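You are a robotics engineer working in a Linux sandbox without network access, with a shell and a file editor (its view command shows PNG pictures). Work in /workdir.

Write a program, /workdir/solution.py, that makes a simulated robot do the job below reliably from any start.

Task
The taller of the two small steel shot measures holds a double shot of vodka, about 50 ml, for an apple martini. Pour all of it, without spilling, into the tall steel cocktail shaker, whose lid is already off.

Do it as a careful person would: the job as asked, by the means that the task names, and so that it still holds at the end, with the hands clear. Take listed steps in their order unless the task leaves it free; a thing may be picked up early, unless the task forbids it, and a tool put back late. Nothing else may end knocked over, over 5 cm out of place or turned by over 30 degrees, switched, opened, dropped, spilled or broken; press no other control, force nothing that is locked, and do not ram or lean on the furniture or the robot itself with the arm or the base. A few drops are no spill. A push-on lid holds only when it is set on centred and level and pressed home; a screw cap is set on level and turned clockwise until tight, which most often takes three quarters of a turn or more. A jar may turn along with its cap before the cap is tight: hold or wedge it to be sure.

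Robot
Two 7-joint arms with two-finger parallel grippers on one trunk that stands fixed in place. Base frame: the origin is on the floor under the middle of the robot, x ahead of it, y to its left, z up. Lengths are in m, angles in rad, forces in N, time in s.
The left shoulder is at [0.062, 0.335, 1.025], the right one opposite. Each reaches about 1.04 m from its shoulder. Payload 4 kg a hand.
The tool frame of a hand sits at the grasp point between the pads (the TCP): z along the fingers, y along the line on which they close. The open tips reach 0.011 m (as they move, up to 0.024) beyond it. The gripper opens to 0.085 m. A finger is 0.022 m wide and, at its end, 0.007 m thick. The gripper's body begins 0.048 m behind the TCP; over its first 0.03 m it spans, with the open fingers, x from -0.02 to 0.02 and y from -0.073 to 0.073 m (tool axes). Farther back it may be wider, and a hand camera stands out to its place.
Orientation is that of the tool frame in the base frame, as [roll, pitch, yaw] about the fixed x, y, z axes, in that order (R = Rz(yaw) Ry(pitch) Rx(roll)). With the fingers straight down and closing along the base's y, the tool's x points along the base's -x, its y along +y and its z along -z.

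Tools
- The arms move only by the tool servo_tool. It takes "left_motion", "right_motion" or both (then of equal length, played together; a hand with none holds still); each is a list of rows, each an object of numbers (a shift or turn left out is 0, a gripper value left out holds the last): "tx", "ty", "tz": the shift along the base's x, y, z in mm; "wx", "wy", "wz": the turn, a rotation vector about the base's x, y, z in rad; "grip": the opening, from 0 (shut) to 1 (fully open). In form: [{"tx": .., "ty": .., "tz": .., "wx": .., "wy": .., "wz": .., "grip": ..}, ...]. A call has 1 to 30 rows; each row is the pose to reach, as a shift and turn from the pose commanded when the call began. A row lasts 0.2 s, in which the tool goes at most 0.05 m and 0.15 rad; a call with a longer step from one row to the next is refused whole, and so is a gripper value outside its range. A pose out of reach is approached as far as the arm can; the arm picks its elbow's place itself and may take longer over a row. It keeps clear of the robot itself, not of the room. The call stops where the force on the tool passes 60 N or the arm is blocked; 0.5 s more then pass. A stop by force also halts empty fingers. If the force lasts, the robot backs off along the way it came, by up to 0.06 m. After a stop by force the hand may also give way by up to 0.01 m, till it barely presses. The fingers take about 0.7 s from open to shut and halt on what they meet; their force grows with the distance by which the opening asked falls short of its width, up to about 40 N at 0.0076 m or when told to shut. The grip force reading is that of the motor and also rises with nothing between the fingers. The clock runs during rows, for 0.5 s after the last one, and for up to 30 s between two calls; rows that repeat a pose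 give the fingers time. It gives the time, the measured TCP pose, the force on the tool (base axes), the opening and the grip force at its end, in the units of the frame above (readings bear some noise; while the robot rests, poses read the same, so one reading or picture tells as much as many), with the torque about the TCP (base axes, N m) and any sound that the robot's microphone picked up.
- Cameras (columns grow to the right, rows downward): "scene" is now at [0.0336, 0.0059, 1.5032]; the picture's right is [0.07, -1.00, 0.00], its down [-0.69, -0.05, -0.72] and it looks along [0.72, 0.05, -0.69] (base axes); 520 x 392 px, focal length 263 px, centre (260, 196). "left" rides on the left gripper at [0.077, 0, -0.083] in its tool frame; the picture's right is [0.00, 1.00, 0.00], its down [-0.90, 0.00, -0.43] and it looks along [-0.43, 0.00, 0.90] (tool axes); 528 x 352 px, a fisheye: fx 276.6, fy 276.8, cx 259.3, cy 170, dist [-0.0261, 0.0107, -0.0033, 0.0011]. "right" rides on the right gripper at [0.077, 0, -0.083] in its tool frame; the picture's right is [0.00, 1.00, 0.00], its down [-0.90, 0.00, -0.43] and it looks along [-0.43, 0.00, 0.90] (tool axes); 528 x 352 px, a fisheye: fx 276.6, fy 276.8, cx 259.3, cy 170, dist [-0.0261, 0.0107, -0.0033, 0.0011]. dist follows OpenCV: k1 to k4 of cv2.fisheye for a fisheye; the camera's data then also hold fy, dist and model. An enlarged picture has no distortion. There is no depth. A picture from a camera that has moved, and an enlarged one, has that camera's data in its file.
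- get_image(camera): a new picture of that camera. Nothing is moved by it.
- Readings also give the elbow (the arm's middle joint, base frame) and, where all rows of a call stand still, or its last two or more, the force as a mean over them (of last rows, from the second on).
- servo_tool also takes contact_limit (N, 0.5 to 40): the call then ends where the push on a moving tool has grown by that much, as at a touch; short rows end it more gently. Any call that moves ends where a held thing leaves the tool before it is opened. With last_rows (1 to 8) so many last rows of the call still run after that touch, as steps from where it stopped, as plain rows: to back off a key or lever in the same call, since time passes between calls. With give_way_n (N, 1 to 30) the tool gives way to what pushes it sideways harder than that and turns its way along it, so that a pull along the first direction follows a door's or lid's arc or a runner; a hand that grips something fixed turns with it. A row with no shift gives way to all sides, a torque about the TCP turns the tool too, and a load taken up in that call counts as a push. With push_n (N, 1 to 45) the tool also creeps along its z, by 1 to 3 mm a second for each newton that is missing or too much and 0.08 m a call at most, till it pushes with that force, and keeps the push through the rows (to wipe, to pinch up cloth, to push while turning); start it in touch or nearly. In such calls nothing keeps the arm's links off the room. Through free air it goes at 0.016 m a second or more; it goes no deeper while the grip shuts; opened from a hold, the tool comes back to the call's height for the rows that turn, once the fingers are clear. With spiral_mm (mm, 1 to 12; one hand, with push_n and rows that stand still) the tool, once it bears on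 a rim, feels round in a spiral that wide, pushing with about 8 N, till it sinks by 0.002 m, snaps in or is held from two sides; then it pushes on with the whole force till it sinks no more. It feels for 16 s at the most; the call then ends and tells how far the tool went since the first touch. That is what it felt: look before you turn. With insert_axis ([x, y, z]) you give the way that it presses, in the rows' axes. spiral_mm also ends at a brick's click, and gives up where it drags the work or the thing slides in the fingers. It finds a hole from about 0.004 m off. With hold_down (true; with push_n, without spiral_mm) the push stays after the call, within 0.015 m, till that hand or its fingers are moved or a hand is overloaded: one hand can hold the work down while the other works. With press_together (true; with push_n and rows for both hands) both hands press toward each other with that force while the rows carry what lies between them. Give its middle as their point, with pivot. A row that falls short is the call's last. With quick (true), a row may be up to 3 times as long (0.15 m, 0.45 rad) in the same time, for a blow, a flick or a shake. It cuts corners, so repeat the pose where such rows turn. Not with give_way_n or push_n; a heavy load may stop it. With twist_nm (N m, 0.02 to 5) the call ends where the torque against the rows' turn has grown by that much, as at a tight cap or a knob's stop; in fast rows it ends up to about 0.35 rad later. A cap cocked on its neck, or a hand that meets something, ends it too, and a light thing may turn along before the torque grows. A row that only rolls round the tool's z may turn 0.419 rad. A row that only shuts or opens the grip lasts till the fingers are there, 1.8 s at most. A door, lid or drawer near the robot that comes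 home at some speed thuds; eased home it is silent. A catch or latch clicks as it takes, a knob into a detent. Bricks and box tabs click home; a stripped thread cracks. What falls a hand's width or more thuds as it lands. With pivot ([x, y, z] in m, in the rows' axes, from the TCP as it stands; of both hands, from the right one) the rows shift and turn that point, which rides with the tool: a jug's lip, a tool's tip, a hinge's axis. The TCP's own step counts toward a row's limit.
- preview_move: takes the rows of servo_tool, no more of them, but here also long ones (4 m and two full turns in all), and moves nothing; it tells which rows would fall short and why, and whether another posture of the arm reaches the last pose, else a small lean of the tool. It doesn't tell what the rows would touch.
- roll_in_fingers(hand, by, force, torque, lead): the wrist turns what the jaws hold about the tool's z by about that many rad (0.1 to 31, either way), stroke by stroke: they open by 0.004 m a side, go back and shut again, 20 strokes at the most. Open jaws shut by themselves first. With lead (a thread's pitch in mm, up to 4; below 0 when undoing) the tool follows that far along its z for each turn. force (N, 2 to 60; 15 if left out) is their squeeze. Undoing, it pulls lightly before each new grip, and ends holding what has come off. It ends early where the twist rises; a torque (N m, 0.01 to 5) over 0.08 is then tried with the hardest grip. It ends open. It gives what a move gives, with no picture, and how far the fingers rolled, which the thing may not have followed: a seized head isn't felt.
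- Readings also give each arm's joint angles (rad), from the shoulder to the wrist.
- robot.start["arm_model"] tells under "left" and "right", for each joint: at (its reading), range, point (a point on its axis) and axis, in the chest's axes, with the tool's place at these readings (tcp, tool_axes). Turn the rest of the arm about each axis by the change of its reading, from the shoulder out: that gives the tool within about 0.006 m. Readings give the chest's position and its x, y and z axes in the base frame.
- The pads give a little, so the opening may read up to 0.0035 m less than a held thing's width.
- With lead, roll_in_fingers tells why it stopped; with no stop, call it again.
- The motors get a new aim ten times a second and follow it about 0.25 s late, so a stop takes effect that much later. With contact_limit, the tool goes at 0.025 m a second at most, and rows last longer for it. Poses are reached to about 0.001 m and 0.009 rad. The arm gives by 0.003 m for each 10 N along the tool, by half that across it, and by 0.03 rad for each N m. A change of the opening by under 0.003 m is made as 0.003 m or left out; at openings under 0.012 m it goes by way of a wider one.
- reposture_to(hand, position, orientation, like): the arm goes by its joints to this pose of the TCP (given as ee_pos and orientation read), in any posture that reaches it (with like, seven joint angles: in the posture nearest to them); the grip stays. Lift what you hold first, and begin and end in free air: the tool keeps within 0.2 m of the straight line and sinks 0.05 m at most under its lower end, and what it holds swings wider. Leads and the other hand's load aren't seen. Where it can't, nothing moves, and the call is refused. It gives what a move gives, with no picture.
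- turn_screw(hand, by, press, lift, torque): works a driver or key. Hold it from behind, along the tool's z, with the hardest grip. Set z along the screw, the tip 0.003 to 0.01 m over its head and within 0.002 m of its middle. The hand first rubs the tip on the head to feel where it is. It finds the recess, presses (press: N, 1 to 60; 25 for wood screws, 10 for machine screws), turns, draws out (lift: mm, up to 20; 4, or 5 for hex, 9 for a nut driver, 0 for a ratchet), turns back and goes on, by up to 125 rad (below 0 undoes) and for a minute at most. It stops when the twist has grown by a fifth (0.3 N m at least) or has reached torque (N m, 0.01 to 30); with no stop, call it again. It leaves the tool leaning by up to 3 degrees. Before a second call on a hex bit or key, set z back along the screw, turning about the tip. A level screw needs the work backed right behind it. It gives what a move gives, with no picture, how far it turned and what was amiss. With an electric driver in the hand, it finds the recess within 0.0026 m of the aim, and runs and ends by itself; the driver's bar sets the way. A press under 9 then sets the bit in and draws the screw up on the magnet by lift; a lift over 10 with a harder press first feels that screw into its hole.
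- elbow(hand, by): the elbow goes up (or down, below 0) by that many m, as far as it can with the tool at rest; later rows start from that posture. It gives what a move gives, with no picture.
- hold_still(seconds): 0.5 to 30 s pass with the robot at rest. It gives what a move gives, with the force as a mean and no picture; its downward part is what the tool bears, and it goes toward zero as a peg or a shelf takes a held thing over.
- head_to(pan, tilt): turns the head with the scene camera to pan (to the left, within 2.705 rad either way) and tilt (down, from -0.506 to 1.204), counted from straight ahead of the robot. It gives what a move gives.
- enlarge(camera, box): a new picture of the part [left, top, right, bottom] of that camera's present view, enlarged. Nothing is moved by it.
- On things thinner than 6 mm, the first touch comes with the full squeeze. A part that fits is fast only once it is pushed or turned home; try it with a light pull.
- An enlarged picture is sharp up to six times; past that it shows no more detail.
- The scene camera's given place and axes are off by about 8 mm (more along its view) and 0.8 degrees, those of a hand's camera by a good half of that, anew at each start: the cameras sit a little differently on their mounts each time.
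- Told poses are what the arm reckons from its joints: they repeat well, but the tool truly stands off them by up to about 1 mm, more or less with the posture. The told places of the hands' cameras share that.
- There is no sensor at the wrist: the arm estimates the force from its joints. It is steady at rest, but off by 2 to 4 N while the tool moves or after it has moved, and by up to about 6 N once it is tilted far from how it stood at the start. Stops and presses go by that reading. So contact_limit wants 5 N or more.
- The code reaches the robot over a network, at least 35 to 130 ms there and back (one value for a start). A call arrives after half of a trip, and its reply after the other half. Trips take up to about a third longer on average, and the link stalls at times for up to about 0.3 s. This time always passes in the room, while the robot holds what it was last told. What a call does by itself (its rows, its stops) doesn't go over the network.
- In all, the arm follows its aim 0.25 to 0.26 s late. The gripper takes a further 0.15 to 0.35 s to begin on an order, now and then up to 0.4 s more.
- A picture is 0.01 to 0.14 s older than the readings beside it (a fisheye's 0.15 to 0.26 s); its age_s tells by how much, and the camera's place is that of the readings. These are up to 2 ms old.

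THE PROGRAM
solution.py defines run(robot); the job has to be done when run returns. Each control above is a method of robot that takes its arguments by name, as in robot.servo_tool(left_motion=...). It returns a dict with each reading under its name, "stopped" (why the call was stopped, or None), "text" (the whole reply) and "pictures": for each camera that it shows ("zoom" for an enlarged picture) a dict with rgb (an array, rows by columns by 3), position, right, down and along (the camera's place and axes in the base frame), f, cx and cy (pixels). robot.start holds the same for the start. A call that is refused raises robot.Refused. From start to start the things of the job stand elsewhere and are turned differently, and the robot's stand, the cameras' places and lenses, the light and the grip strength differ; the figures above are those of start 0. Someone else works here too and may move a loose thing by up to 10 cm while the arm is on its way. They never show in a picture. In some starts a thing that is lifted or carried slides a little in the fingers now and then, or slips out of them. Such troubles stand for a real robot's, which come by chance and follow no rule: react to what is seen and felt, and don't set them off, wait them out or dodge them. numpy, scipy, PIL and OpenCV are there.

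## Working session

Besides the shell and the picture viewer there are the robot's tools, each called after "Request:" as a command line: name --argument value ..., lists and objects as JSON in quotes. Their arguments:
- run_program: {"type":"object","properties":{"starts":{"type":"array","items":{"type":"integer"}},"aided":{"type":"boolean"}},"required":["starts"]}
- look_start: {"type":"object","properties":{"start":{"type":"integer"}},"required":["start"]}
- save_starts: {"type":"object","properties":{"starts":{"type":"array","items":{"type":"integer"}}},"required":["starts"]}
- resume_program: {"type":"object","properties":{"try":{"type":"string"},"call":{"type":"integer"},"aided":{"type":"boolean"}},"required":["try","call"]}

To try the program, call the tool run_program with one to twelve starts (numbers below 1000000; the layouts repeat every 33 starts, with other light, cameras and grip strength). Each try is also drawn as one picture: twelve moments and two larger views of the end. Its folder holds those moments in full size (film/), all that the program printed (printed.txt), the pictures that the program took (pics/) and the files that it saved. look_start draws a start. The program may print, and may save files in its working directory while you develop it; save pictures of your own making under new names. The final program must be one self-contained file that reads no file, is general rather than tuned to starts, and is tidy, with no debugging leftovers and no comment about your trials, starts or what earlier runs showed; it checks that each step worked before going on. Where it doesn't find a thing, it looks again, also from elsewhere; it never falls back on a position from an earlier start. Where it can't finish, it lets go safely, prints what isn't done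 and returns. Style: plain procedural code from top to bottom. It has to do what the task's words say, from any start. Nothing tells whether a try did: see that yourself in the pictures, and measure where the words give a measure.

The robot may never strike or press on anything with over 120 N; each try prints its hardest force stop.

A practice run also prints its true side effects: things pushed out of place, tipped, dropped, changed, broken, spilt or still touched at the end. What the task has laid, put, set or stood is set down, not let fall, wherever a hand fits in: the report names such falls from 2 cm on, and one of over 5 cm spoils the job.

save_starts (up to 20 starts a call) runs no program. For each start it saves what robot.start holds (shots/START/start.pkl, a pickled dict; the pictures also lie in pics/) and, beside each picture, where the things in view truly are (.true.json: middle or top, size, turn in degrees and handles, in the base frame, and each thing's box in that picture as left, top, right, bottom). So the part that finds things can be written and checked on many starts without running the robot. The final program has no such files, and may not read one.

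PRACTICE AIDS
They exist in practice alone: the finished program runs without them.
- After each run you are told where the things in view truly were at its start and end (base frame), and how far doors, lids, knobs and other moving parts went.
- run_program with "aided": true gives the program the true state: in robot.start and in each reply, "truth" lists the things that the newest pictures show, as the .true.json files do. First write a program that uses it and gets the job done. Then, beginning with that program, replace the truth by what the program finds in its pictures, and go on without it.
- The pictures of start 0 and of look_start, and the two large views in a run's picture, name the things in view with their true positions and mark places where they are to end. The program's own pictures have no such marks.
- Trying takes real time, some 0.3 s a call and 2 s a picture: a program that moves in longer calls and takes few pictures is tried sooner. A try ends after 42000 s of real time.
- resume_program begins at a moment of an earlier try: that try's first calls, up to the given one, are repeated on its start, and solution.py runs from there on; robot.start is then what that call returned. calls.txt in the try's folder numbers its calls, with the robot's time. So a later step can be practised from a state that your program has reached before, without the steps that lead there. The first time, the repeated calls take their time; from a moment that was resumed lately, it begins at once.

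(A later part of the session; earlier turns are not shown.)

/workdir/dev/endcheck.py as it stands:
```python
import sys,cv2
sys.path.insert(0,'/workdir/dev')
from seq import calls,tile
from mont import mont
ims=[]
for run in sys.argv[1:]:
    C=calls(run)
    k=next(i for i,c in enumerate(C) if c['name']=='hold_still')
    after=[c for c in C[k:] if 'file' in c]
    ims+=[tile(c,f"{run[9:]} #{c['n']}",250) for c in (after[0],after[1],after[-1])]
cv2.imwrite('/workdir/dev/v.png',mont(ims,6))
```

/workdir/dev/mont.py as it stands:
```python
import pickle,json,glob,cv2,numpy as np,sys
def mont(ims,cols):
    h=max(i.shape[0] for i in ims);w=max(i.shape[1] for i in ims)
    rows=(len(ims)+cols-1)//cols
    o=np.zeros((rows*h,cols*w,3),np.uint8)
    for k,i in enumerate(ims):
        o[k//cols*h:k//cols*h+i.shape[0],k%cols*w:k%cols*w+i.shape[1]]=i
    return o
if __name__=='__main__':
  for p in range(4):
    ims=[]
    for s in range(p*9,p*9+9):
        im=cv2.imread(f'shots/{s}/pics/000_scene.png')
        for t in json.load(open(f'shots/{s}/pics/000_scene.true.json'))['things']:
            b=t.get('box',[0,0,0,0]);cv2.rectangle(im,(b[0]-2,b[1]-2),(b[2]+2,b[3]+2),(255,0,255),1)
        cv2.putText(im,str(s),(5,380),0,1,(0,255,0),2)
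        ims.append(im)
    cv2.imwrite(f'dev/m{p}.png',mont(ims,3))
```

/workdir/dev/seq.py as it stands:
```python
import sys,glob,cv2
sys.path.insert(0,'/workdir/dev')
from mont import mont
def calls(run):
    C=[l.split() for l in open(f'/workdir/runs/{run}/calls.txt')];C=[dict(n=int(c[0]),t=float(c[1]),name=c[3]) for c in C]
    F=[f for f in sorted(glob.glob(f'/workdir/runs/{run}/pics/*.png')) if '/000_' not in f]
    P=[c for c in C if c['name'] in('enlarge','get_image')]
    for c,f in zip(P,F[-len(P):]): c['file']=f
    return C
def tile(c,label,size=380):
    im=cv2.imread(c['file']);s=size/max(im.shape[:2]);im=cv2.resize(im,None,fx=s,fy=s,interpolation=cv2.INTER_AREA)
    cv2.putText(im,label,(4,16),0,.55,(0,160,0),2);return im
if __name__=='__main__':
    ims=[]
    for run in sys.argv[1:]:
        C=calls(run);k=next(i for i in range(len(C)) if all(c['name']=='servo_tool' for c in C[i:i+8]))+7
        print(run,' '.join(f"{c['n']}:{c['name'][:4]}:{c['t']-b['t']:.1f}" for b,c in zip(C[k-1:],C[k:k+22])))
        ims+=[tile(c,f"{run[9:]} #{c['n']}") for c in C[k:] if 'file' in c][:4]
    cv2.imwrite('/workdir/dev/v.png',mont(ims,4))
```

View /workdir/dev/v.png

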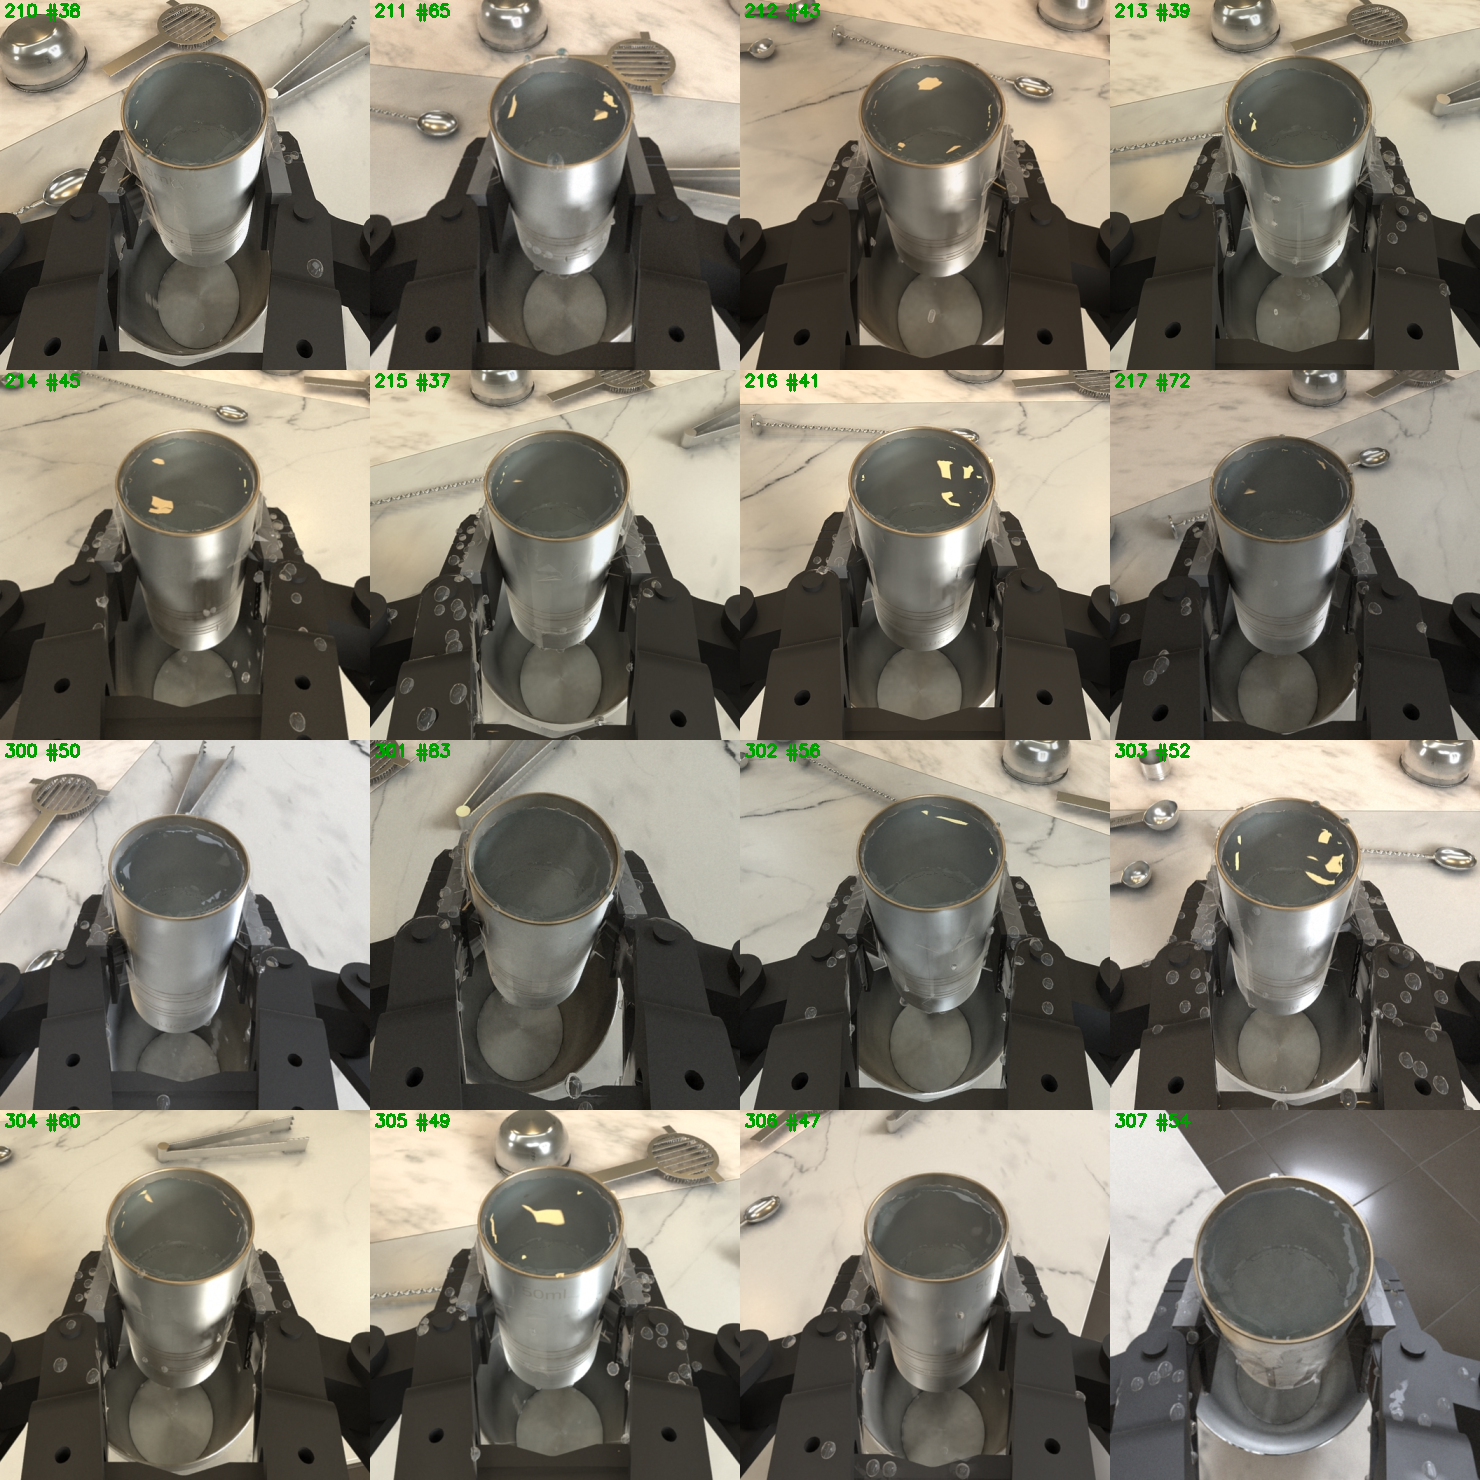

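Request:
run_program --starts '[312,313,314,315,316,317,318,319,320,321,322]'

```text
start 312: the program ran to its end; ended at 106 s after 68 calls; force stops 0; side effects: none; picture: runs/029_start312/film.png
truly, at the start (base frame, m): double shot measure middle [0.67, 0.148, 0.958], turned -88.0 degrees; cocktail shaker middle [0.878, -0.085, 0.988], turned -22.0 degrees
truly, at the end (base frame, m): double shot measure middle [0.67, 0.147, 0.958], turned -81.0 degrees; cocktail shaker middle [0.878, -0.085, 0.988], turned -23.0 degrees; measuring teaspoon middle [0.717, 0.272, 0.923], turned -36.0 degrees; measuring tablespoon middle [0.782, 0.324, 0.925], turned -41.0 degrees; bar spoon middle [0.92, 0.127, 0.932], turned -50.0 degrees; measuring jug middle [0.634, 0.455, 0.974], turned -33.0 degrees; lemon half middle [0.359, 0.681, 0.932], turned 95.0 degrees; single shot measure middle [0.856, 0.396, 0.933], turned -55.0 degrees; side plate middle [0.392, 0.689, 0.93], turned -45.0 degrees; lemon half middle [0.401, 0.723, 0.932], turned 25.0 degrees
Poured: the vodka is in the shaker.

start 313: the program ran to its end; ended at 123 s after 83 calls; force stops 0; side effects: none; picture: runs/029_start313/film.png
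truly, at the start (base frame, m): double shot measure middle [0.61, 0.217, 0.958], turned 103.0 degrees; cocktail shaker middle [0.739, -0.153, 0.988], turned -129.0 degrees
truly, at the end (base frame, m): double shot measure middle [0.611, 0.217, 0.958], turned 117.0 degrees; cocktail shaker middle [0.739, -0.153, 0.988], turned -129.0 degrees; measuring teaspoon middle [0.646, 0.343, 0.923], turned -36.0 degrees; bar spoon middle [0.849, 0.198, 0.932], turned -50.0 degrees; measuring tablespoon middle [0.711, 0.395, 0.925], turned -41.0 degrees; lemon half middle [0.288, 0.751, 0.932], turned 95.0 degrees; side plate middle [0.322, 0.76, 0.93], turned -45.0 degrees; lemon half middle [0.346, 0.736, 0.932], turned -45.0 degrees; lemon half middle [0.331, 0.793, 0.932], turned 25.0 degrees; measuring jug middle [0.564, 0.525, 0.974], turned -33.0 degrees; single shot measure middle [0.785, 0.467, 0.933], turned -55.0 degrees
Poured: the vodka is in the shaker.

start 314: the program ran to its end; ended at 102 s after 62 calls; force stops 0; side effects: none; picture: runs/029_start314/film.png
truly, at the start (base frame, m): double shot measure middle [0.652, 0.006, 0.958], turned 139.0 degrees; cocktail shaker middle [0.793, -0.043, 0.988], turned -155.0 degrees
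truly, at the end (base frame, m): double shot measure middle [0.652, 0.006, 0.958], turned 160.0 degrees; cocktail shaker middle [0.793, -0.043, 0.988], turned -155.0 degrees; lemon half middle [0.324, 0.716, 0.932], turned 95.0 degrees; measuring teaspoon middle [0.682, 0.307, 0.923], turned -36.0 degrees; bar spoon middle [0.884, 0.162, 0.932], turned -50.0 degrees; side plate middle [0.357, 0.725, 0.93], turned -45.0 degrees; lemon half middle [0.366, 0.758, 0.932], turned 25.0 degrees; lemon half middle [0.381, 0.7, 0.932], turned -45.0 degrees
Poured: the vodka is in the shaker.

start 315: the program ran to its end; ended at 111 s after 79 calls; force stops 0; side effects: none; picture: runs/029_start315/film.png
truly, at the start (base frame, m): double shot measure middle [0.57, 0.218, 0.958], turned -173.0 degrees; cocktail shaker middle [0.738, -0.074, 0.988], turned 37.0 degrees
truly, at the end (base frame, m): double shot measure middle [0.571, 0.218, 0.958], turned -163.0 degrees; cocktail shaker middle [0.738, -0.074, 0.988], turned 37.0 degrees; measuring teaspoon middle [0.682, 0.307, 0.923], turned -36.0 degrees; measuring tablespoon middle [0.747, 0.36, 0.925], turned -41.0 degrees; measuring jug middle [0.599, 0.49, 0.974], turned -33.0 degrees; bar spoon middle [0.884, 0.162, 0.932], turned -50.0 degrees; lemon half middle [0.324, 0.716, 0.932], turned 95.0 degrees; side plate middle [0.357, 0.725, 0.93], turned -45.0 degrees; lemon half middle [0.366, 0.758, 0.932], turned 25.0 degrees; lemon half middle [0.381, 0.7, 0.932], turned -45.0 degrees; single shot measure middle [0.82, 0.431, 0.933], turned -55.0 degrees
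Poured: the vodka is in the shaker.

start 316: the program ran to its end; ended at 110 s after 70 calls; force stops 0; side effects: none; picture: runs/029_start316/film.png
truly, at the start (base frame, m): double shot measure middle [0.646, 0.252, 0.958], turned -138.0 degrees; cocktail shaker middle [0.723, 0.093, 0.988], turned 166.0 degrees
truly, at the end (base frame, m): double shot measure middle [0.645, 0.252, 0.958], turned -117.0 degrees; cocktail shaker middle [0.723, 0.093, 0.988], turned 166.0 degrees; measuring teaspoon middle [0.717, 0.272, 0.923], turned -36.0 degrees; measuring jug middle [0.634, 0.455, 0.974], turned -33.0 degrees; measuring tablespoon middle [0.782, 0.324, 0.925], turned -41.0 degrees; single shot measure middle [0.856, 0.396, 0.933], turned -55.0 degrees; bar spoon middle [0.92, 0.127, 0.932], turned -50.0 degrees
Poured: the vodka is in the shaker.

start 317: the program ran to its end; ended at 110 s after 67 calls; force stops 0; side effects: none; picture: runs/029_start317/film.png
truly, at the start (base frame, m): double shot measure middle [0.594, 0.089, 0.958], turned -107.0 degrees; cocktail shaker middle [0.899, -0.064, 0.988], turned 98.0 degrees
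truly, at the end (base frame, m): double shot measure middle [0.594, 0.089, 0.958], turned -107.0 degrees; cocktail shaker middle [0.899, -0.064, 0.988], turned 98.0 degrees; lemon half middle [0.288, 0.751, 0.932], turned 95.0 degrees; measuring teaspoon middle [0.646, 0.343, 0.923], turned -36.0 degrees; side plate middle [0.322, 0.76, 0.93], turned -45.0 degrees; lemon half middle [0.346, 0.736, 0.932], turned -45.0 degrees; lemon half middle [0.331, 0.793, 0.932], turned 25.0 degrees; bar spoon middle [0.849, 0.198, 0.932], turned -50.0 degrees; measuring tablespoon middle [0.711, 0.395, 0.925], turned -41.0 degrees
Poured: the vodka is in the shaker.

start 318: the program ran to its end; ended at 101 s after 68 calls; force stops 0; side effects: none; picture: runs/029_start318/film.png
truly, at the start (base frame, m): double shot measure middle [0.708, -0.087, 0.958], turned -92.0 degrees; cocktail shaker middle [0.804, -0.155, 0.988], turned -79.0 degrees
truly, at the end (base frame, m): double shot measure middle [0.708, -0.086, 0.958], turned -86.0 degrees; cocktail shaker middle [0.804, -0.155, 0.988], turned -79.0 degrees; lemon half middle [0.359, 0.681, 0.932], turned 95.0 degrees; bar spoon middle [0.92, 0.127, 0.932], turned -50.0 degrees; measuring teaspoon middle [0.717, 0.272, 0.923], turned -36.0 degrees; side plate middle [0.392, 0.69, 0.93], turned -45.0 degrees; lemon half middle [0.401, 0.723, 0.932], turned 25.0 degrees
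Poured: the vodka is in the shaker.

start 319: the program ran to its end; ended at 119 s after 69 calls; force stops 0; side effects: none; picture: runs/029_start319/film.png
truly, at the start (base frame, m): double shot measure middle [0.39, -0.379, 0.958], turned -55.0 degrees; cocktail shaker middle [0.402, -0.869, 0.988], turned 149.0 degrees; lemon half middle [0.685, 0.227, 0.932], turned 50.0 degrees; side plate middle [0.715, 0.21, 0.93], turned -90.0 degrees; lemon half middle [0.745, 0.227, 0.932], turned -20.0 degrees; lemon half middle [0.715, 0.176, 0.932], turned -90.0 degrees
truly, at the end (base frame, m): double shot measure middle [0.391, -0.381, 0.958], turned -87.0 degrees; cocktail shaker middle [0.402, -0.869, 0.988], turned 149.0 degrees; measuring teaspoon middle [0.649, -0.315, 0.923], turned -81.0 degrees; measuring tablespoon middle [0.732, -0.324, 0.925], turned -86.0 degrees; bar spoon middle [0.69, -0.561, 0.932], turned -95.0 degrees; measuring jug middle [0.72, -0.127, 0.974], turned -78.0 degrees
Poured: the vodka is in the shaker.

start 320: the program ran to its end; ended at 108 s after 69 calls; force stops 0; side effects: none; picture: runs/029_start320/film.png
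truly, at the start (base frame, m): double shot measure middle [0.564, 0.166, 0.958], turned 150.0 degrees; cocktail shaker middle [0.912, -0.047, 0.988], turned -34.0 degrees
truly, at the end (base frame, m): double shot measure middle [0.564, 0.167, 0.958], turned 147.0 degrees; cocktail shaker middle [0.912, -0.047, 0.988], turned -34.0 degrees; measuring teaspoon middle [0.682, 0.307, 0.923], turned -36.0 degrees; lemon half middle [0.324, 0.716, 0.932], turned 95.0 degrees; measuring tablespoon middle [0.747, 0.36, 0.925], turned -41.0 degrees; measuring jug middle [0.599, 0.49, 0.974], turned -33.0 degrees; side plate middle [0.357, 0.725, 0.93], turned -45.0 degrees; lemon half middle [0.366, 0.758, 0.932], turned 25.0 degrees; lemon half middle [0.381, 0.7, 0.932], turned -45.0 degrees; bar spoon middle [0.884, 0.162, 0.932], turned -50.0 degrees
Poured: the vodka is in the shaker.

start 321: the program ran to its end; ended at 328 s after 186 calls; force stops 0; side effects: none; picture: runs/029_start321/film.png
truly, at the start (base frame, m): double shot measure middle [0.704, 0.129, 0.958], turned -101.0 degrees; cocktail shaker middle [0.92, -0.077, 0.988], turned -114.0 degrees
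truly, at the end (base frame, m): double shot measure middle [0.704, 0.13, 0.958], turned 112.0 degrees; cocktail shaker middle [0.92, -0.077, 0.988], turned -114.0 degrees; bar spoon middle [0.884, 0.162, 0.932], turned -50.0 degrees; measuring teaspoon middle [0.682, 0.307, 0.923], turned -36.0 degrees; measuring tablespoon middle [0.747, 0.36, 0.925], turned -41.0 degrees; lemon half middle [0.324, 0.716, 0.932], turned 95.0 degrees; side plate middle [0.357, 0.725, 0.93], turned -45.0 degrees; lemon half middle [0.366, 0.758, 0.932], turned 25.0 degrees; lemon half middle [0.381, 0.7, 0.932], turned -45.0 degrees; single shot measure middle [0.82, 0.431, 0.933], turned -55.0 degrees
The measure slipped out of the fingers.
The measure slipped out of the fingers.
The measure slipped out of the fingers.
The measure slipped out of the fingers.
Poured: the vodka is in the shaker.

start 322: the program ran to its end; ended at 100 s after 66 calls; force stops 0; side effects: none; picture: runs/029_start322/film.png
truly, at the start (base frame, m): double shot measure middle [0.742, 0.091, 0.958], turned 94.0 degrees; cocktail shaker middle [0.734, -0.079, 0.988], turned 108.0 degrees
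truly, at the end (base frame, m): double shot measure middle [0.742, 0.091, 0.958], turned 87.0 degrees; cocktail shaker middle [0.734, -0.079, 0.988], turned 108.0 degrees; bar spoon middle [0.849, 0.198, 0.932], turned -50.0 degrees; measuring teaspoon middle [0.646, 0.343, 0.923], turned -36.0 degrees; measuring tablespoon middle [0.711, 0.395, 0.925], turned -41.0 degrees; single shot measure middle [0.785, 0.467, 0.933], turned -55.0 degrees; shaker lid middle [1.068, 0.205, 0.948], turned -45.0 degrees
Poured: the vodka is in the shaker.
```

View /workdir/runs/029_start321/film.png

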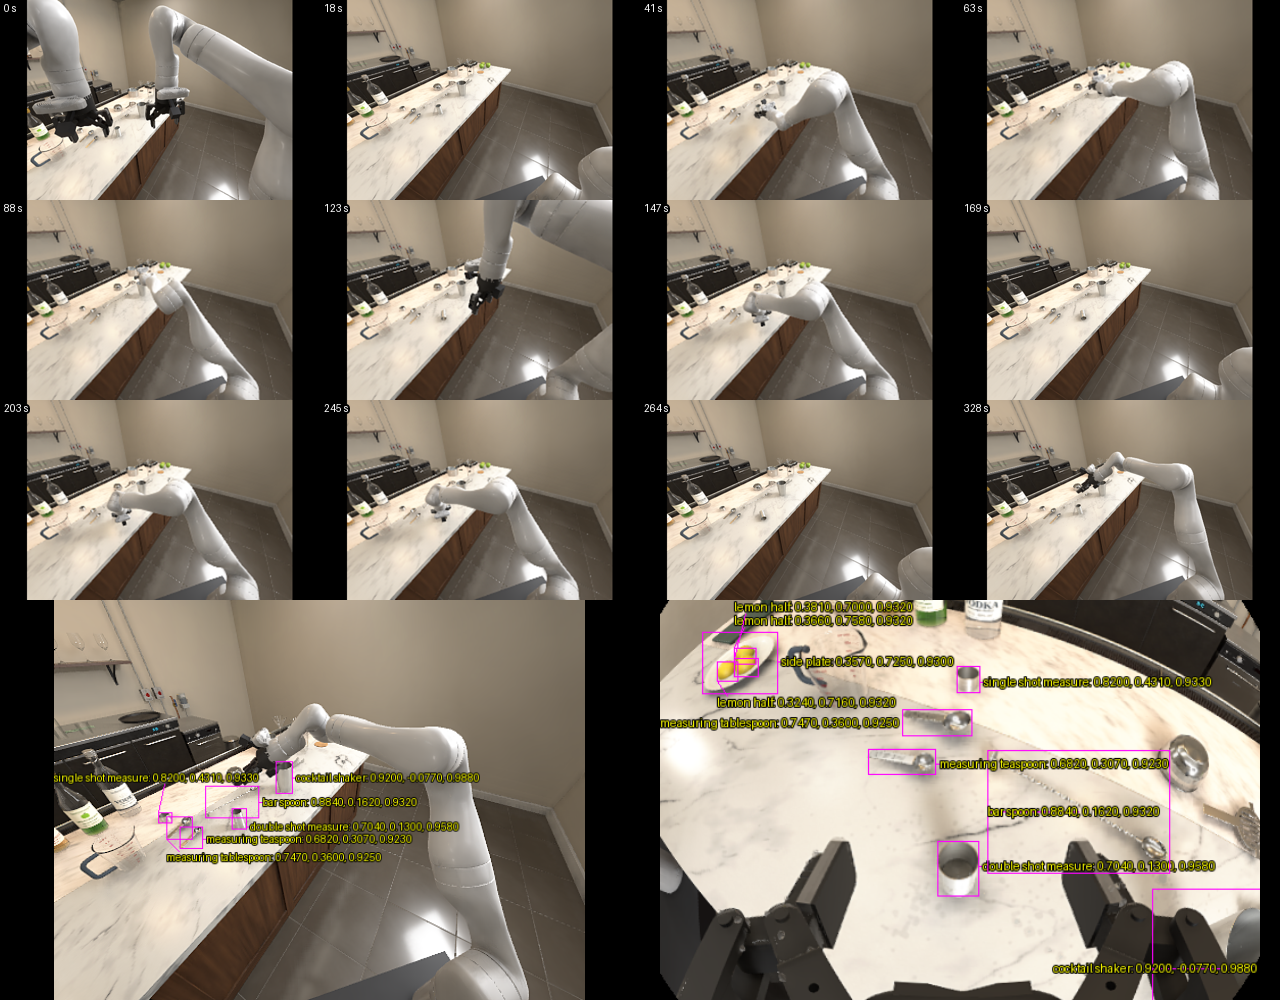

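Request:
run_program --starts '[323,324,325,326,327,328,329,330,331,332]'

```text
start 323: the program ran to its end; ended at 102 s after 66 calls; force stops 0; side effects: none; picture: runs/030_start323/film.png
truly, at the start (base frame, m): double shot measure middle [0.634, 0.252, 0.958], turned -131.0 degrees; cocktail shaker middle [0.797, -0.071, 0.988], turned -154.0 degrees
truly, at the end (base frame, m): double shot measure middle [0.633, 0.252, 0.958], turned -125.0 degrees; cocktail shaker middle [0.797, -0.071, 0.988], turned -154.0 degrees; measuring teaspoon middle [0.646, 0.343, 0.923], turned -36.0 degrees; measuring tablespoon middle [0.711, 0.395, 0.925], turned -41.0 degrees; bar spoon middle [0.849, 0.198, 0.932], turned -50.0 degrees; measuring jug middle [0.564, 0.525, 0.974], turned -33.0 degrees; lemon half middle [0.288, 0.751, 0.932], turned 95.0 degrees; single shot measure middle [0.785, 0.467, 0.933], turned -55.0 degrees; side plate middle [0.322, 0.76, 0.93], turned -45.0 degrees; lemon half middle [0.346, 0.736, 0.932], turned -45.0 degrees; lemon half middle [0.331, 0.793, 0.932], turned 25.0 degrees
Poured: the vodka is in the shaker.

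start 324: the program ran to its end; ended at 126 s after 70 calls; force stops 0; side effects: none; picture: runs/030_start324/film.png
truly, at the start (base frame, m): double shot measure middle [0.359, -0.365, 0.958], turned 104.0 degrees; cocktail shaker middle [0.591, -0.706, 0.988], turned 172.0 degrees; lemon half middle [0.685, 0.227, 0.932], turned 50.0 degrees; side plate middle [0.715, 0.21, 0.93], turned -90.0 degrees; lemon half middle [0.715, 0.176, 0.932], turned -90.0 degrees; lemon half middle [0.745, 0.227, 0.932], turned -20.0 degrees
truly, at the end (base frame, m): double shot measure middle [0.358, -0.365, 0.958], turned 106.0 degrees; cocktail shaker middle [0.591, -0.706, 0.988], turned 172.0 degrees; measuring teaspoon middle [0.649, -0.315, 0.923], turned -81.0 degrees; measuring tablespoon middle [0.732, -0.324, 0.925], turned -86.0 degrees; measuring jug middle [0.72, -0.127, 0.974], turned -78.0 degrees
Poured: the vodka is in the shaker.

start 325: the program ran to its end; ended at 116 s after 70 calls; force stops 0; side effects: none; picture: runs/030_start325/film.png
truly, at the start (base frame, m): double shot measure middle [0.568, -0.405, 0.958], turned 108.0 degrees; cocktail shaker middle [0.401, -0.809, 0.988], turned -141.0 degrees; lemon half middle [0.685, 0.277, 0.932], turned 50.0 degrees; side plate middle [0.715, 0.26, 0.93], turned -90.0 degrees; lemon half middle [0.715, 0.226, 0.932], turned -90.0 degrees; lemon half middle [0.745, 0.277, 0.932], turned -20.0 degrees
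truly, at the end (base frame, m): double shot measure middle [0.569, -0.405, 0.958], turned 71.0 degrees; cocktail shaker middle [0.401, -0.809, 0.988], turned -141.0 degrees; measuring teaspoon middle [0.649, -0.265, 0.923], turned -81.0 degrees; measuring tablespoon middle [0.732, -0.274, 0.925], turned -86.0 degrees; bar spoon middle [0.69, -0.511, 0.932], turned -95.0 degrees; measuring jug middle [0.72, -0.077, 0.974], turned -78.0 degrees
Poured: the vodka is in the shaker.

start 326: the program ran to its end; ended at 124 s after 72 calls; force stops 0; side effects: none; picture: runs/030_start326/film.png
truly, at the start (base frame, m): double shot measure middle [0.424, -0.348, 0.958], turned -129.0 degrees; cocktail shaker middle [0.617, -0.822, 0.988], turned 110.0 degrees; lemon half middle [0.735, 0.277, 0.932], turned 50.0 degrees; side plate middle [0.765, 0.26, 0.93], turned -90.0 degrees
truly, at the end (base frame, m): double shot measure middle [0.424, -0.348, 0.958], turned -109.0 degrees; cocktail shaker middle [0.617, -0.822, 0.988], turned 110.0 degrees; measuring teaspoon middle [0.699, -0.265, 0.923], turned -81.0 degrees; measuring tablespoon middle [0.782, -0.274, 0.925], turned -86.0 degrees
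Poured: the vodka is in the shaker.

start 327: the program ran to its end; ended at 98 s after 60 calls; force stops 0; side effects: none; picture: runs/030_start327/film.png
truly, at the start (base frame, m): double shot measure middle [0.809, 0.112, 0.958], turned 145.0 degrees; cocktail shaker middle [0.801, -0.013, 0.988], turned -76.0 degrees
truly, at the end (base frame, m): double shot measure middle [0.809, 0.111, 0.958], turned 130.0 degrees; cocktail shaker middle [0.801, -0.013, 0.988], turned -76.0 degrees; bar spoon middle [0.92, 0.198, 0.932], turned -50.0 degrees; measuring teaspoon middle [0.717, 0.343, 0.923], turned -36.0 degrees; measuring tablespoon middle [0.782, 0.395, 0.925], turned -41.0 degrees; single shot measure middle [0.856, 0.467, 0.933], turned -55.0 degrees; shaker lid middle [1.138, 0.205, 0.948], turned -45.0 degrees; measuring jug middle [0.634, 0.525, 0.974], turned -33.0 degrees
Poured: the vodka is in the shaker.

start 328: the program ran to its end; ended at 100 s after 63 calls; force stops 0; side effects: none; picture: runs/030_start328/film.png
truly, at the start (base frame, m): double shot measure middle [0.562, -0.561, 0.958], turned -78.0 degrees; cocktail shaker middle [0.429, -0.628, 0.988], turned 168.0 degrees; lemon half middle [0.685, 0.277, 0.932], turned 50.0 degrees; side plate middle [0.715, 0.26, 0.93], turned -90.0 degrees; lemon half middle [0.715, 0.226, 0.932], turned -90.0 degrees; lemon half middle [0.745, 0.277, 0.932], turned -20.0 degrees
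truly, at the end (base frame, m): double shot measure middle [0.562, -0.561, 0.958], turned -88.0 degrees; cocktail shaker middle [0.429, -0.628, 0.988], turned 168.0 degrees; bar spoon middle [0.69, -0.511, 0.932], turned -95.0 degrees; measuring teaspoon middle [0.649, -0.265, 0.923], turned -81.0 degrees; measuring tablespoon middle [0.732, -0.274, 0.925], turned -86.0 degrees; shaker lid middle [0.85, -0.66, 0.948], turned -90.0 degrees; single shot measure middle [0.835, -0.275, 0.933], turned -100.0 degrees
Poured: the vodka is in the shaker.

start 329: the program ran to its end; ended at 119 s after 80 calls; force stops 0; side effects: none; picture: runs/030_start329/film.png
truly, at the start (base frame, m): double shot measure middle [0.536, 0.193, 0.958], turned -130.0 degrees; cocktail shaker middle [0.674, -0.158, 0.988], turned -175.0 degrees
truly, at the end (base frame, m): double shot measure middle [0.535, 0.195, 0.958], turned -132.0 degrees; cocktail shaker middle [0.674, -0.158, 0.988], turned -175.0 degrees; bar spoon middle [0.79, 0.139, 0.932], turned -95.0 degrees; measuring teaspoon middle [0.749, 0.385, 0.923], turned -81.0 degrees; measuring tablespoon middle [0.833, 0.376, 0.925], turned -86.0 degrees
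Poured: the vodka is in the shaker.

start 330: the program ran to its end; ended at 111 s after 75 calls; force stops 0; side effects: none; picture: runs/030_start330/film.png
truly, at the start (base frame, m): double shot measure middle [0.608, 0.225, 0.958], turned -130.0 degrees; cocktail shaker middle [0.79, -0.087, 0.988], turned -127.0 degrees
truly, at the end (base frame, m): double shot measure middle [0.608, 0.226, 0.958], turned -124.0 degrees; cocktail shaker middle [0.79, -0.087, 0.988], turned -127.0 degrees; measuring teaspoon middle [0.646, 0.343, 0.923], turned -36.0 degrees; measuring tablespoon middle [0.711, 0.395, 0.925], turned -41.0 degrees; bar spoon middle [0.849, 0.198, 0.932], turned -50.0 degrees; lemon half middle [0.288, 0.751, 0.932], turned 95.0 degrees; measuring jug middle [0.564, 0.525, 0.974], turned -33.0 degrees; side plate middle [0.322, 0.76, 0.93], turned -45.0 degrees; lemon half middle [0.346, 0.736, 0.932], turned -45.0 degrees; lemon half middle [0.331, 0.793, 0.932], turned 25.0 degrees; single shot measure middle [0.785, 0.467, 0.933], turned -55.0 degrees
Poured: the vodka is in the shaker.

start 331: the program ran to its end; ended at 115 s after 67 calls; force stops 0; side effects: none; picture: runs/030_start331/film.png
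truly, at the start (base frame, m): double shot measure middle [0.553, -0.353, 0.958], turned -78.0 degrees; cocktail shaker middle [0.509, -0.541, 0.988], turned -87.0 degrees; lemon half middle [0.685, 0.277, 0.932], turned 50.0 degrees; side plate middle [0.715, 0.26, 0.93], turned -90.0 degrees; lemon half middle [0.715, 0.225, 0.932], turned -90.0 degrees; lemon half middle [0.745, 0.277, 0.932], turned -20.0 degrees
truly, at the end (base frame, m): double shot measure middle [0.553, -0.352, 0.958], turned -100.0 degrees; cocktail shaker middle [0.509, -0.541, 0.988], turned -87.0 degrees; measuring teaspoon middle [0.649, -0.265, 0.923], turned -81.0 degrees; measuring tablespoon middle [0.732, -0.274, 0.925], turned -86.0 degrees; measuring jug middle [0.72, -0.077, 0.974], turned -78.0 degrees; bar spoon middle [0.69, -0.511, 0.932], turned -95.0 degrees; single shot measure middle [0.835, -0.275, 0.933], turned -100.0 degrees
Poured: the vodka is in the shaker.

start 332: the program ran to its end; ended at 143 s after 75 calls; force stops 0; side effects: spilled 48 ml or g; something was spilt; picture: runs/030_start332/film.png
truly, at the start (base frame, m): double shot measure middle [0.819, 0.11, 0.958], turned -156.0 degrees; cocktail shaker middle [0.904, -0.113, 0.988], turned 122.0 degrees
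truly, at the end (base frame, m): double shot measure middle [0.819, 0.112, 0.958], turned 84.0 degrees; cocktail shaker middle [0.904, -0.113, 0.988], turned 122.0 degrees; bar spoon middle [0.884, 0.233, 0.932], turned -50.0 degrees; measuring teaspoon middle [0.682, 0.378, 0.923], turned -36.0 degrees; measuring tablespoon middle [0.747, 0.43, 0.925], turned -41.0 degrees; shaker lid middle [1.103, 0.24, 0.948], turned -45.0 degrees; single shot measure middle [0.82, 0.502, 0.933], turned -55.0 degrees
The measure slipped out of the fingers.
Not done: the vodka is spilt.
```

```bash
cd /workdir && python3 dev/seq.py 030_start332 && cp dev/v.png dev/v332.png
sed -i "s/k=next(i for i,c in enumerate(C) if c\['name'\]=='hold_still')/k=next(i for i,c in enumerate(C) if c['name']=='hold_still' and c['t']-C[i-1]['t']>2.4)/; s/(after\[0\],after\[1\],after\[-1\])/(after[1],after[-1])/" dev/endcheck.py
python3 dev/endcheck.py 028_start301 $(cd runs; ls -d 029_* 030_* | grep -v 332); cmp solution.py runs/030_start332/solution.py && cmp solution.py runs/028_start300/solution.py && echo same
```

```text
030_start332 28:serv:1.5 29:enla:0.2 30:serv:1.7 31:enla:0.2 32:serv:1.8 33:hold:1.6 34:serv:1.8 35:serv:1.9 36:enla:0.1 37:enla:1.2 38:repo:15.3 39:repo:6.6 40:repo:4.3 41:repo:3.2 42:prev:0.2 43:get_:0.1 44:enla:1.0 45:enla:1.6 46:serv:1.8 47:enla:0.1 48:enla:1.5 49:serv:2.1
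same
```

View /workdir/dev/v332.png

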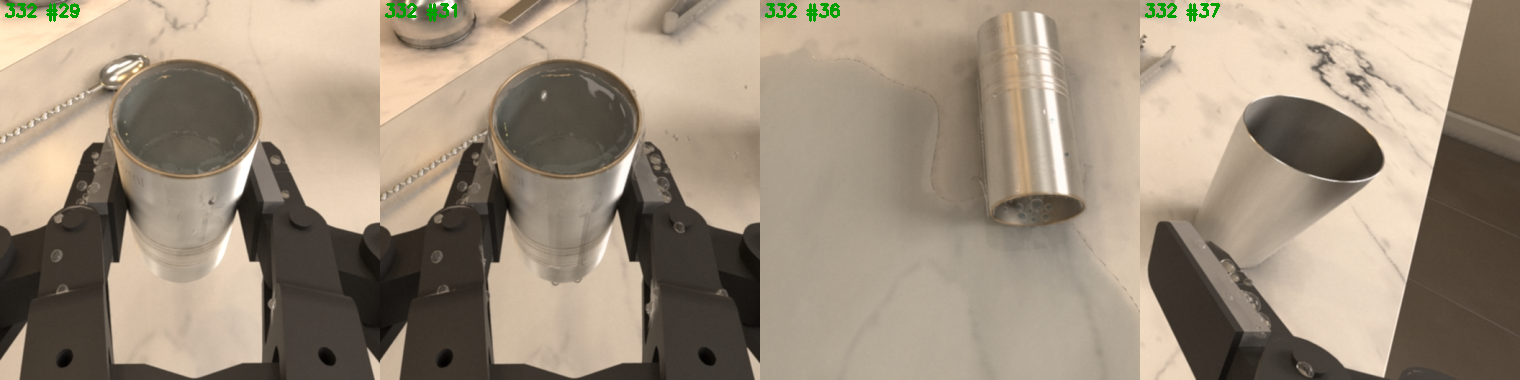

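View /workdir/dev/v.png

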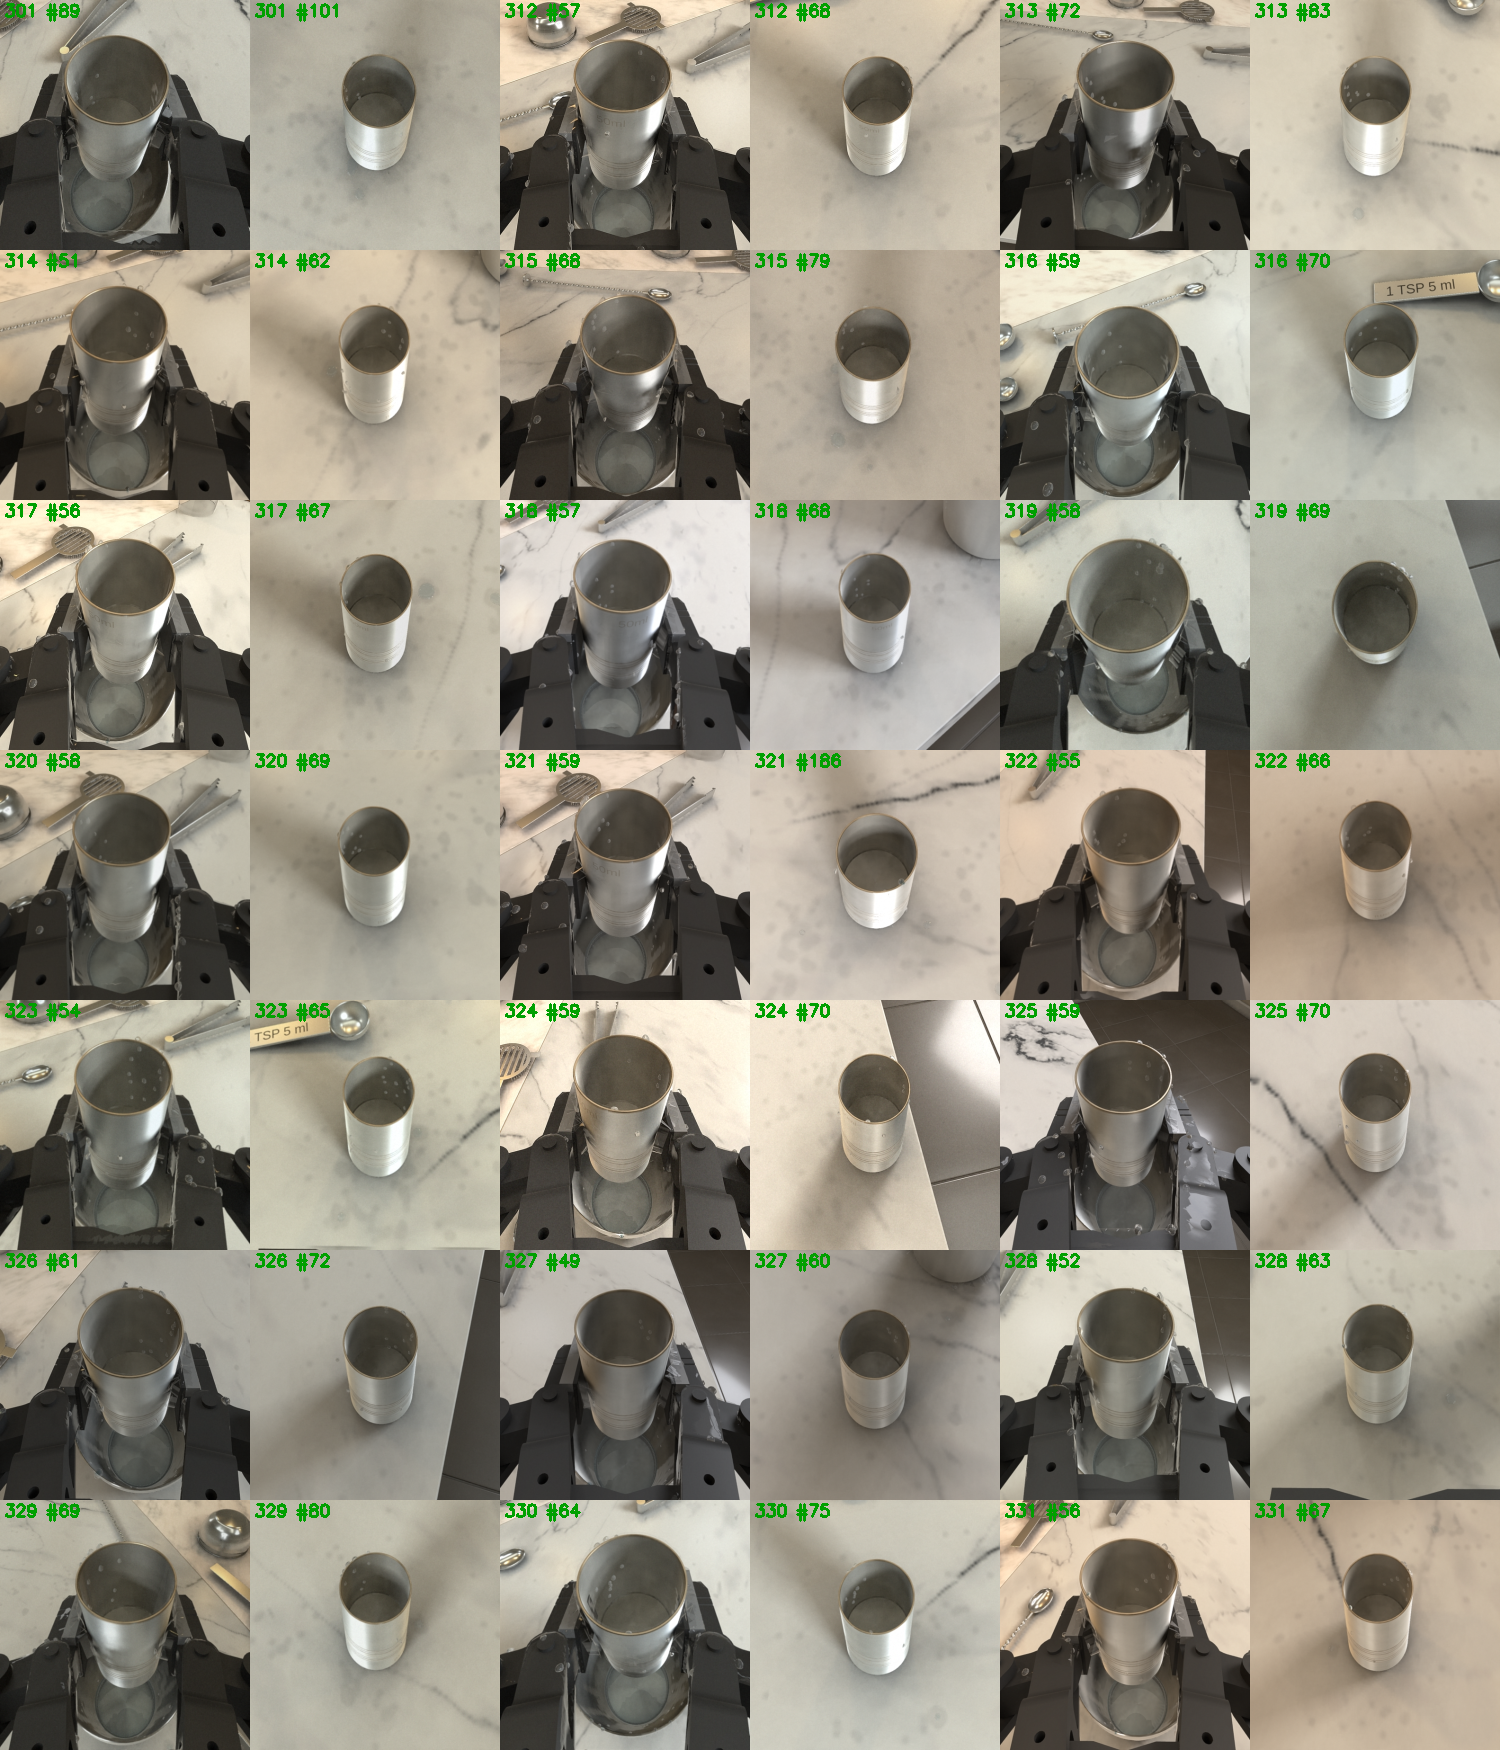

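```bash
cd /workdir && python3 dev/seq.py 028_start301; md5sum solution.py dev/solution_v4.py; python3 dev/check.py; grep -n "#" solution.py | grep -v -- "-----"; grep -c slipped runs/02[89]_*/printed.txt runs/030_*/printed.txt | grep -v ":0"
```

```text
028_start301 29:serv:1.3 30:enla:0.1 31:prev:0.5 32:serv:1.2 33:enla:0.0 34:serv:1.5 35:enla:0.1 36:serv:3.6 37:serv:2.3 38:hold:1.6 39:serv:2.4 40:serv:1.4 41:enla:0.0 42:enla:1.0 43:repo:6.5 44:prev:0.1 45:enla:0.0 46:serv:1.8 47:enla:0.0 48:serv:2.0 49:enla:0.1 50:serv:1.7
8ceed7cc425eabfdbddcc6fc3c8d2a02  solution.py
8ceed7cc425eabfdbddcc6fc3c8d2a02  dev/solution_v4.py
unused ['run']
22:# Height, radii at the mouth and the foot and bulge of the wall; then the share of the outline
23:# that has to be in view, and the share of that which has to lie on edges of the picture.
29:# Rings on the measure: height, radius, half of the arc that shows, and number of samples.
37:PAD_TIP = 0.009         # of the open pads beyond the TCP
38:GRIP_HEIGHT = 0.041     # of the pads' middle over the measure's foot
39:GRIP_AHEAD = 0.008      # of the measure's axis beyond the TCP
40:MOST_SLIDE = 0.018      # down through the pads, past which the full measure is gripped anew
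41:HOVER_HEIGHT = 0.235    # of the TCP over the worktop, where the arm changes its posture
42:CARRY_HEIGHT = 0.157    # of the full measure's foot over the worktop, which clears the shaker
43:LEG = 0.06              # of the way between two looks at the measure while it is carried full
44:RETURN_GAP = 0.03       # to the worktop and the shaker on the way back
45:POUR_GAP = 0.010        # between the shaker and anything that moves during the pour
586:    # Seen from the side, many things have a vessel's walls, so both of its ends have to show.
631:        # Seen almost along the axis, the rings on the wall merge with the rim and tell nothing.
1010:            # The hand now hides a shaker that stands in its place.
runs/028_start308/printed.txt:1
runs/029_start321/printed.txt:4
runs/030_start332/printed.txt:1
```

View /workdir/dev/v.png

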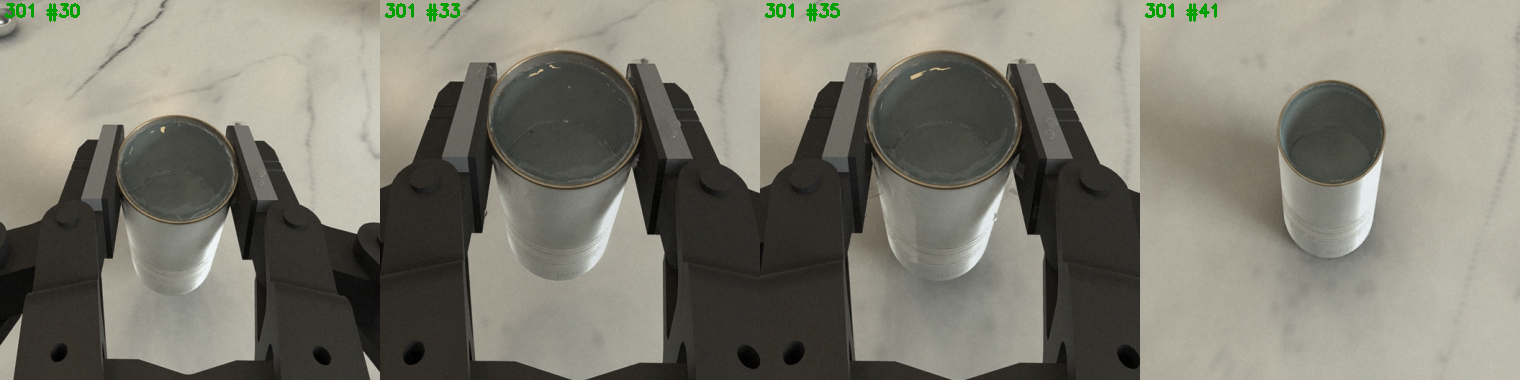

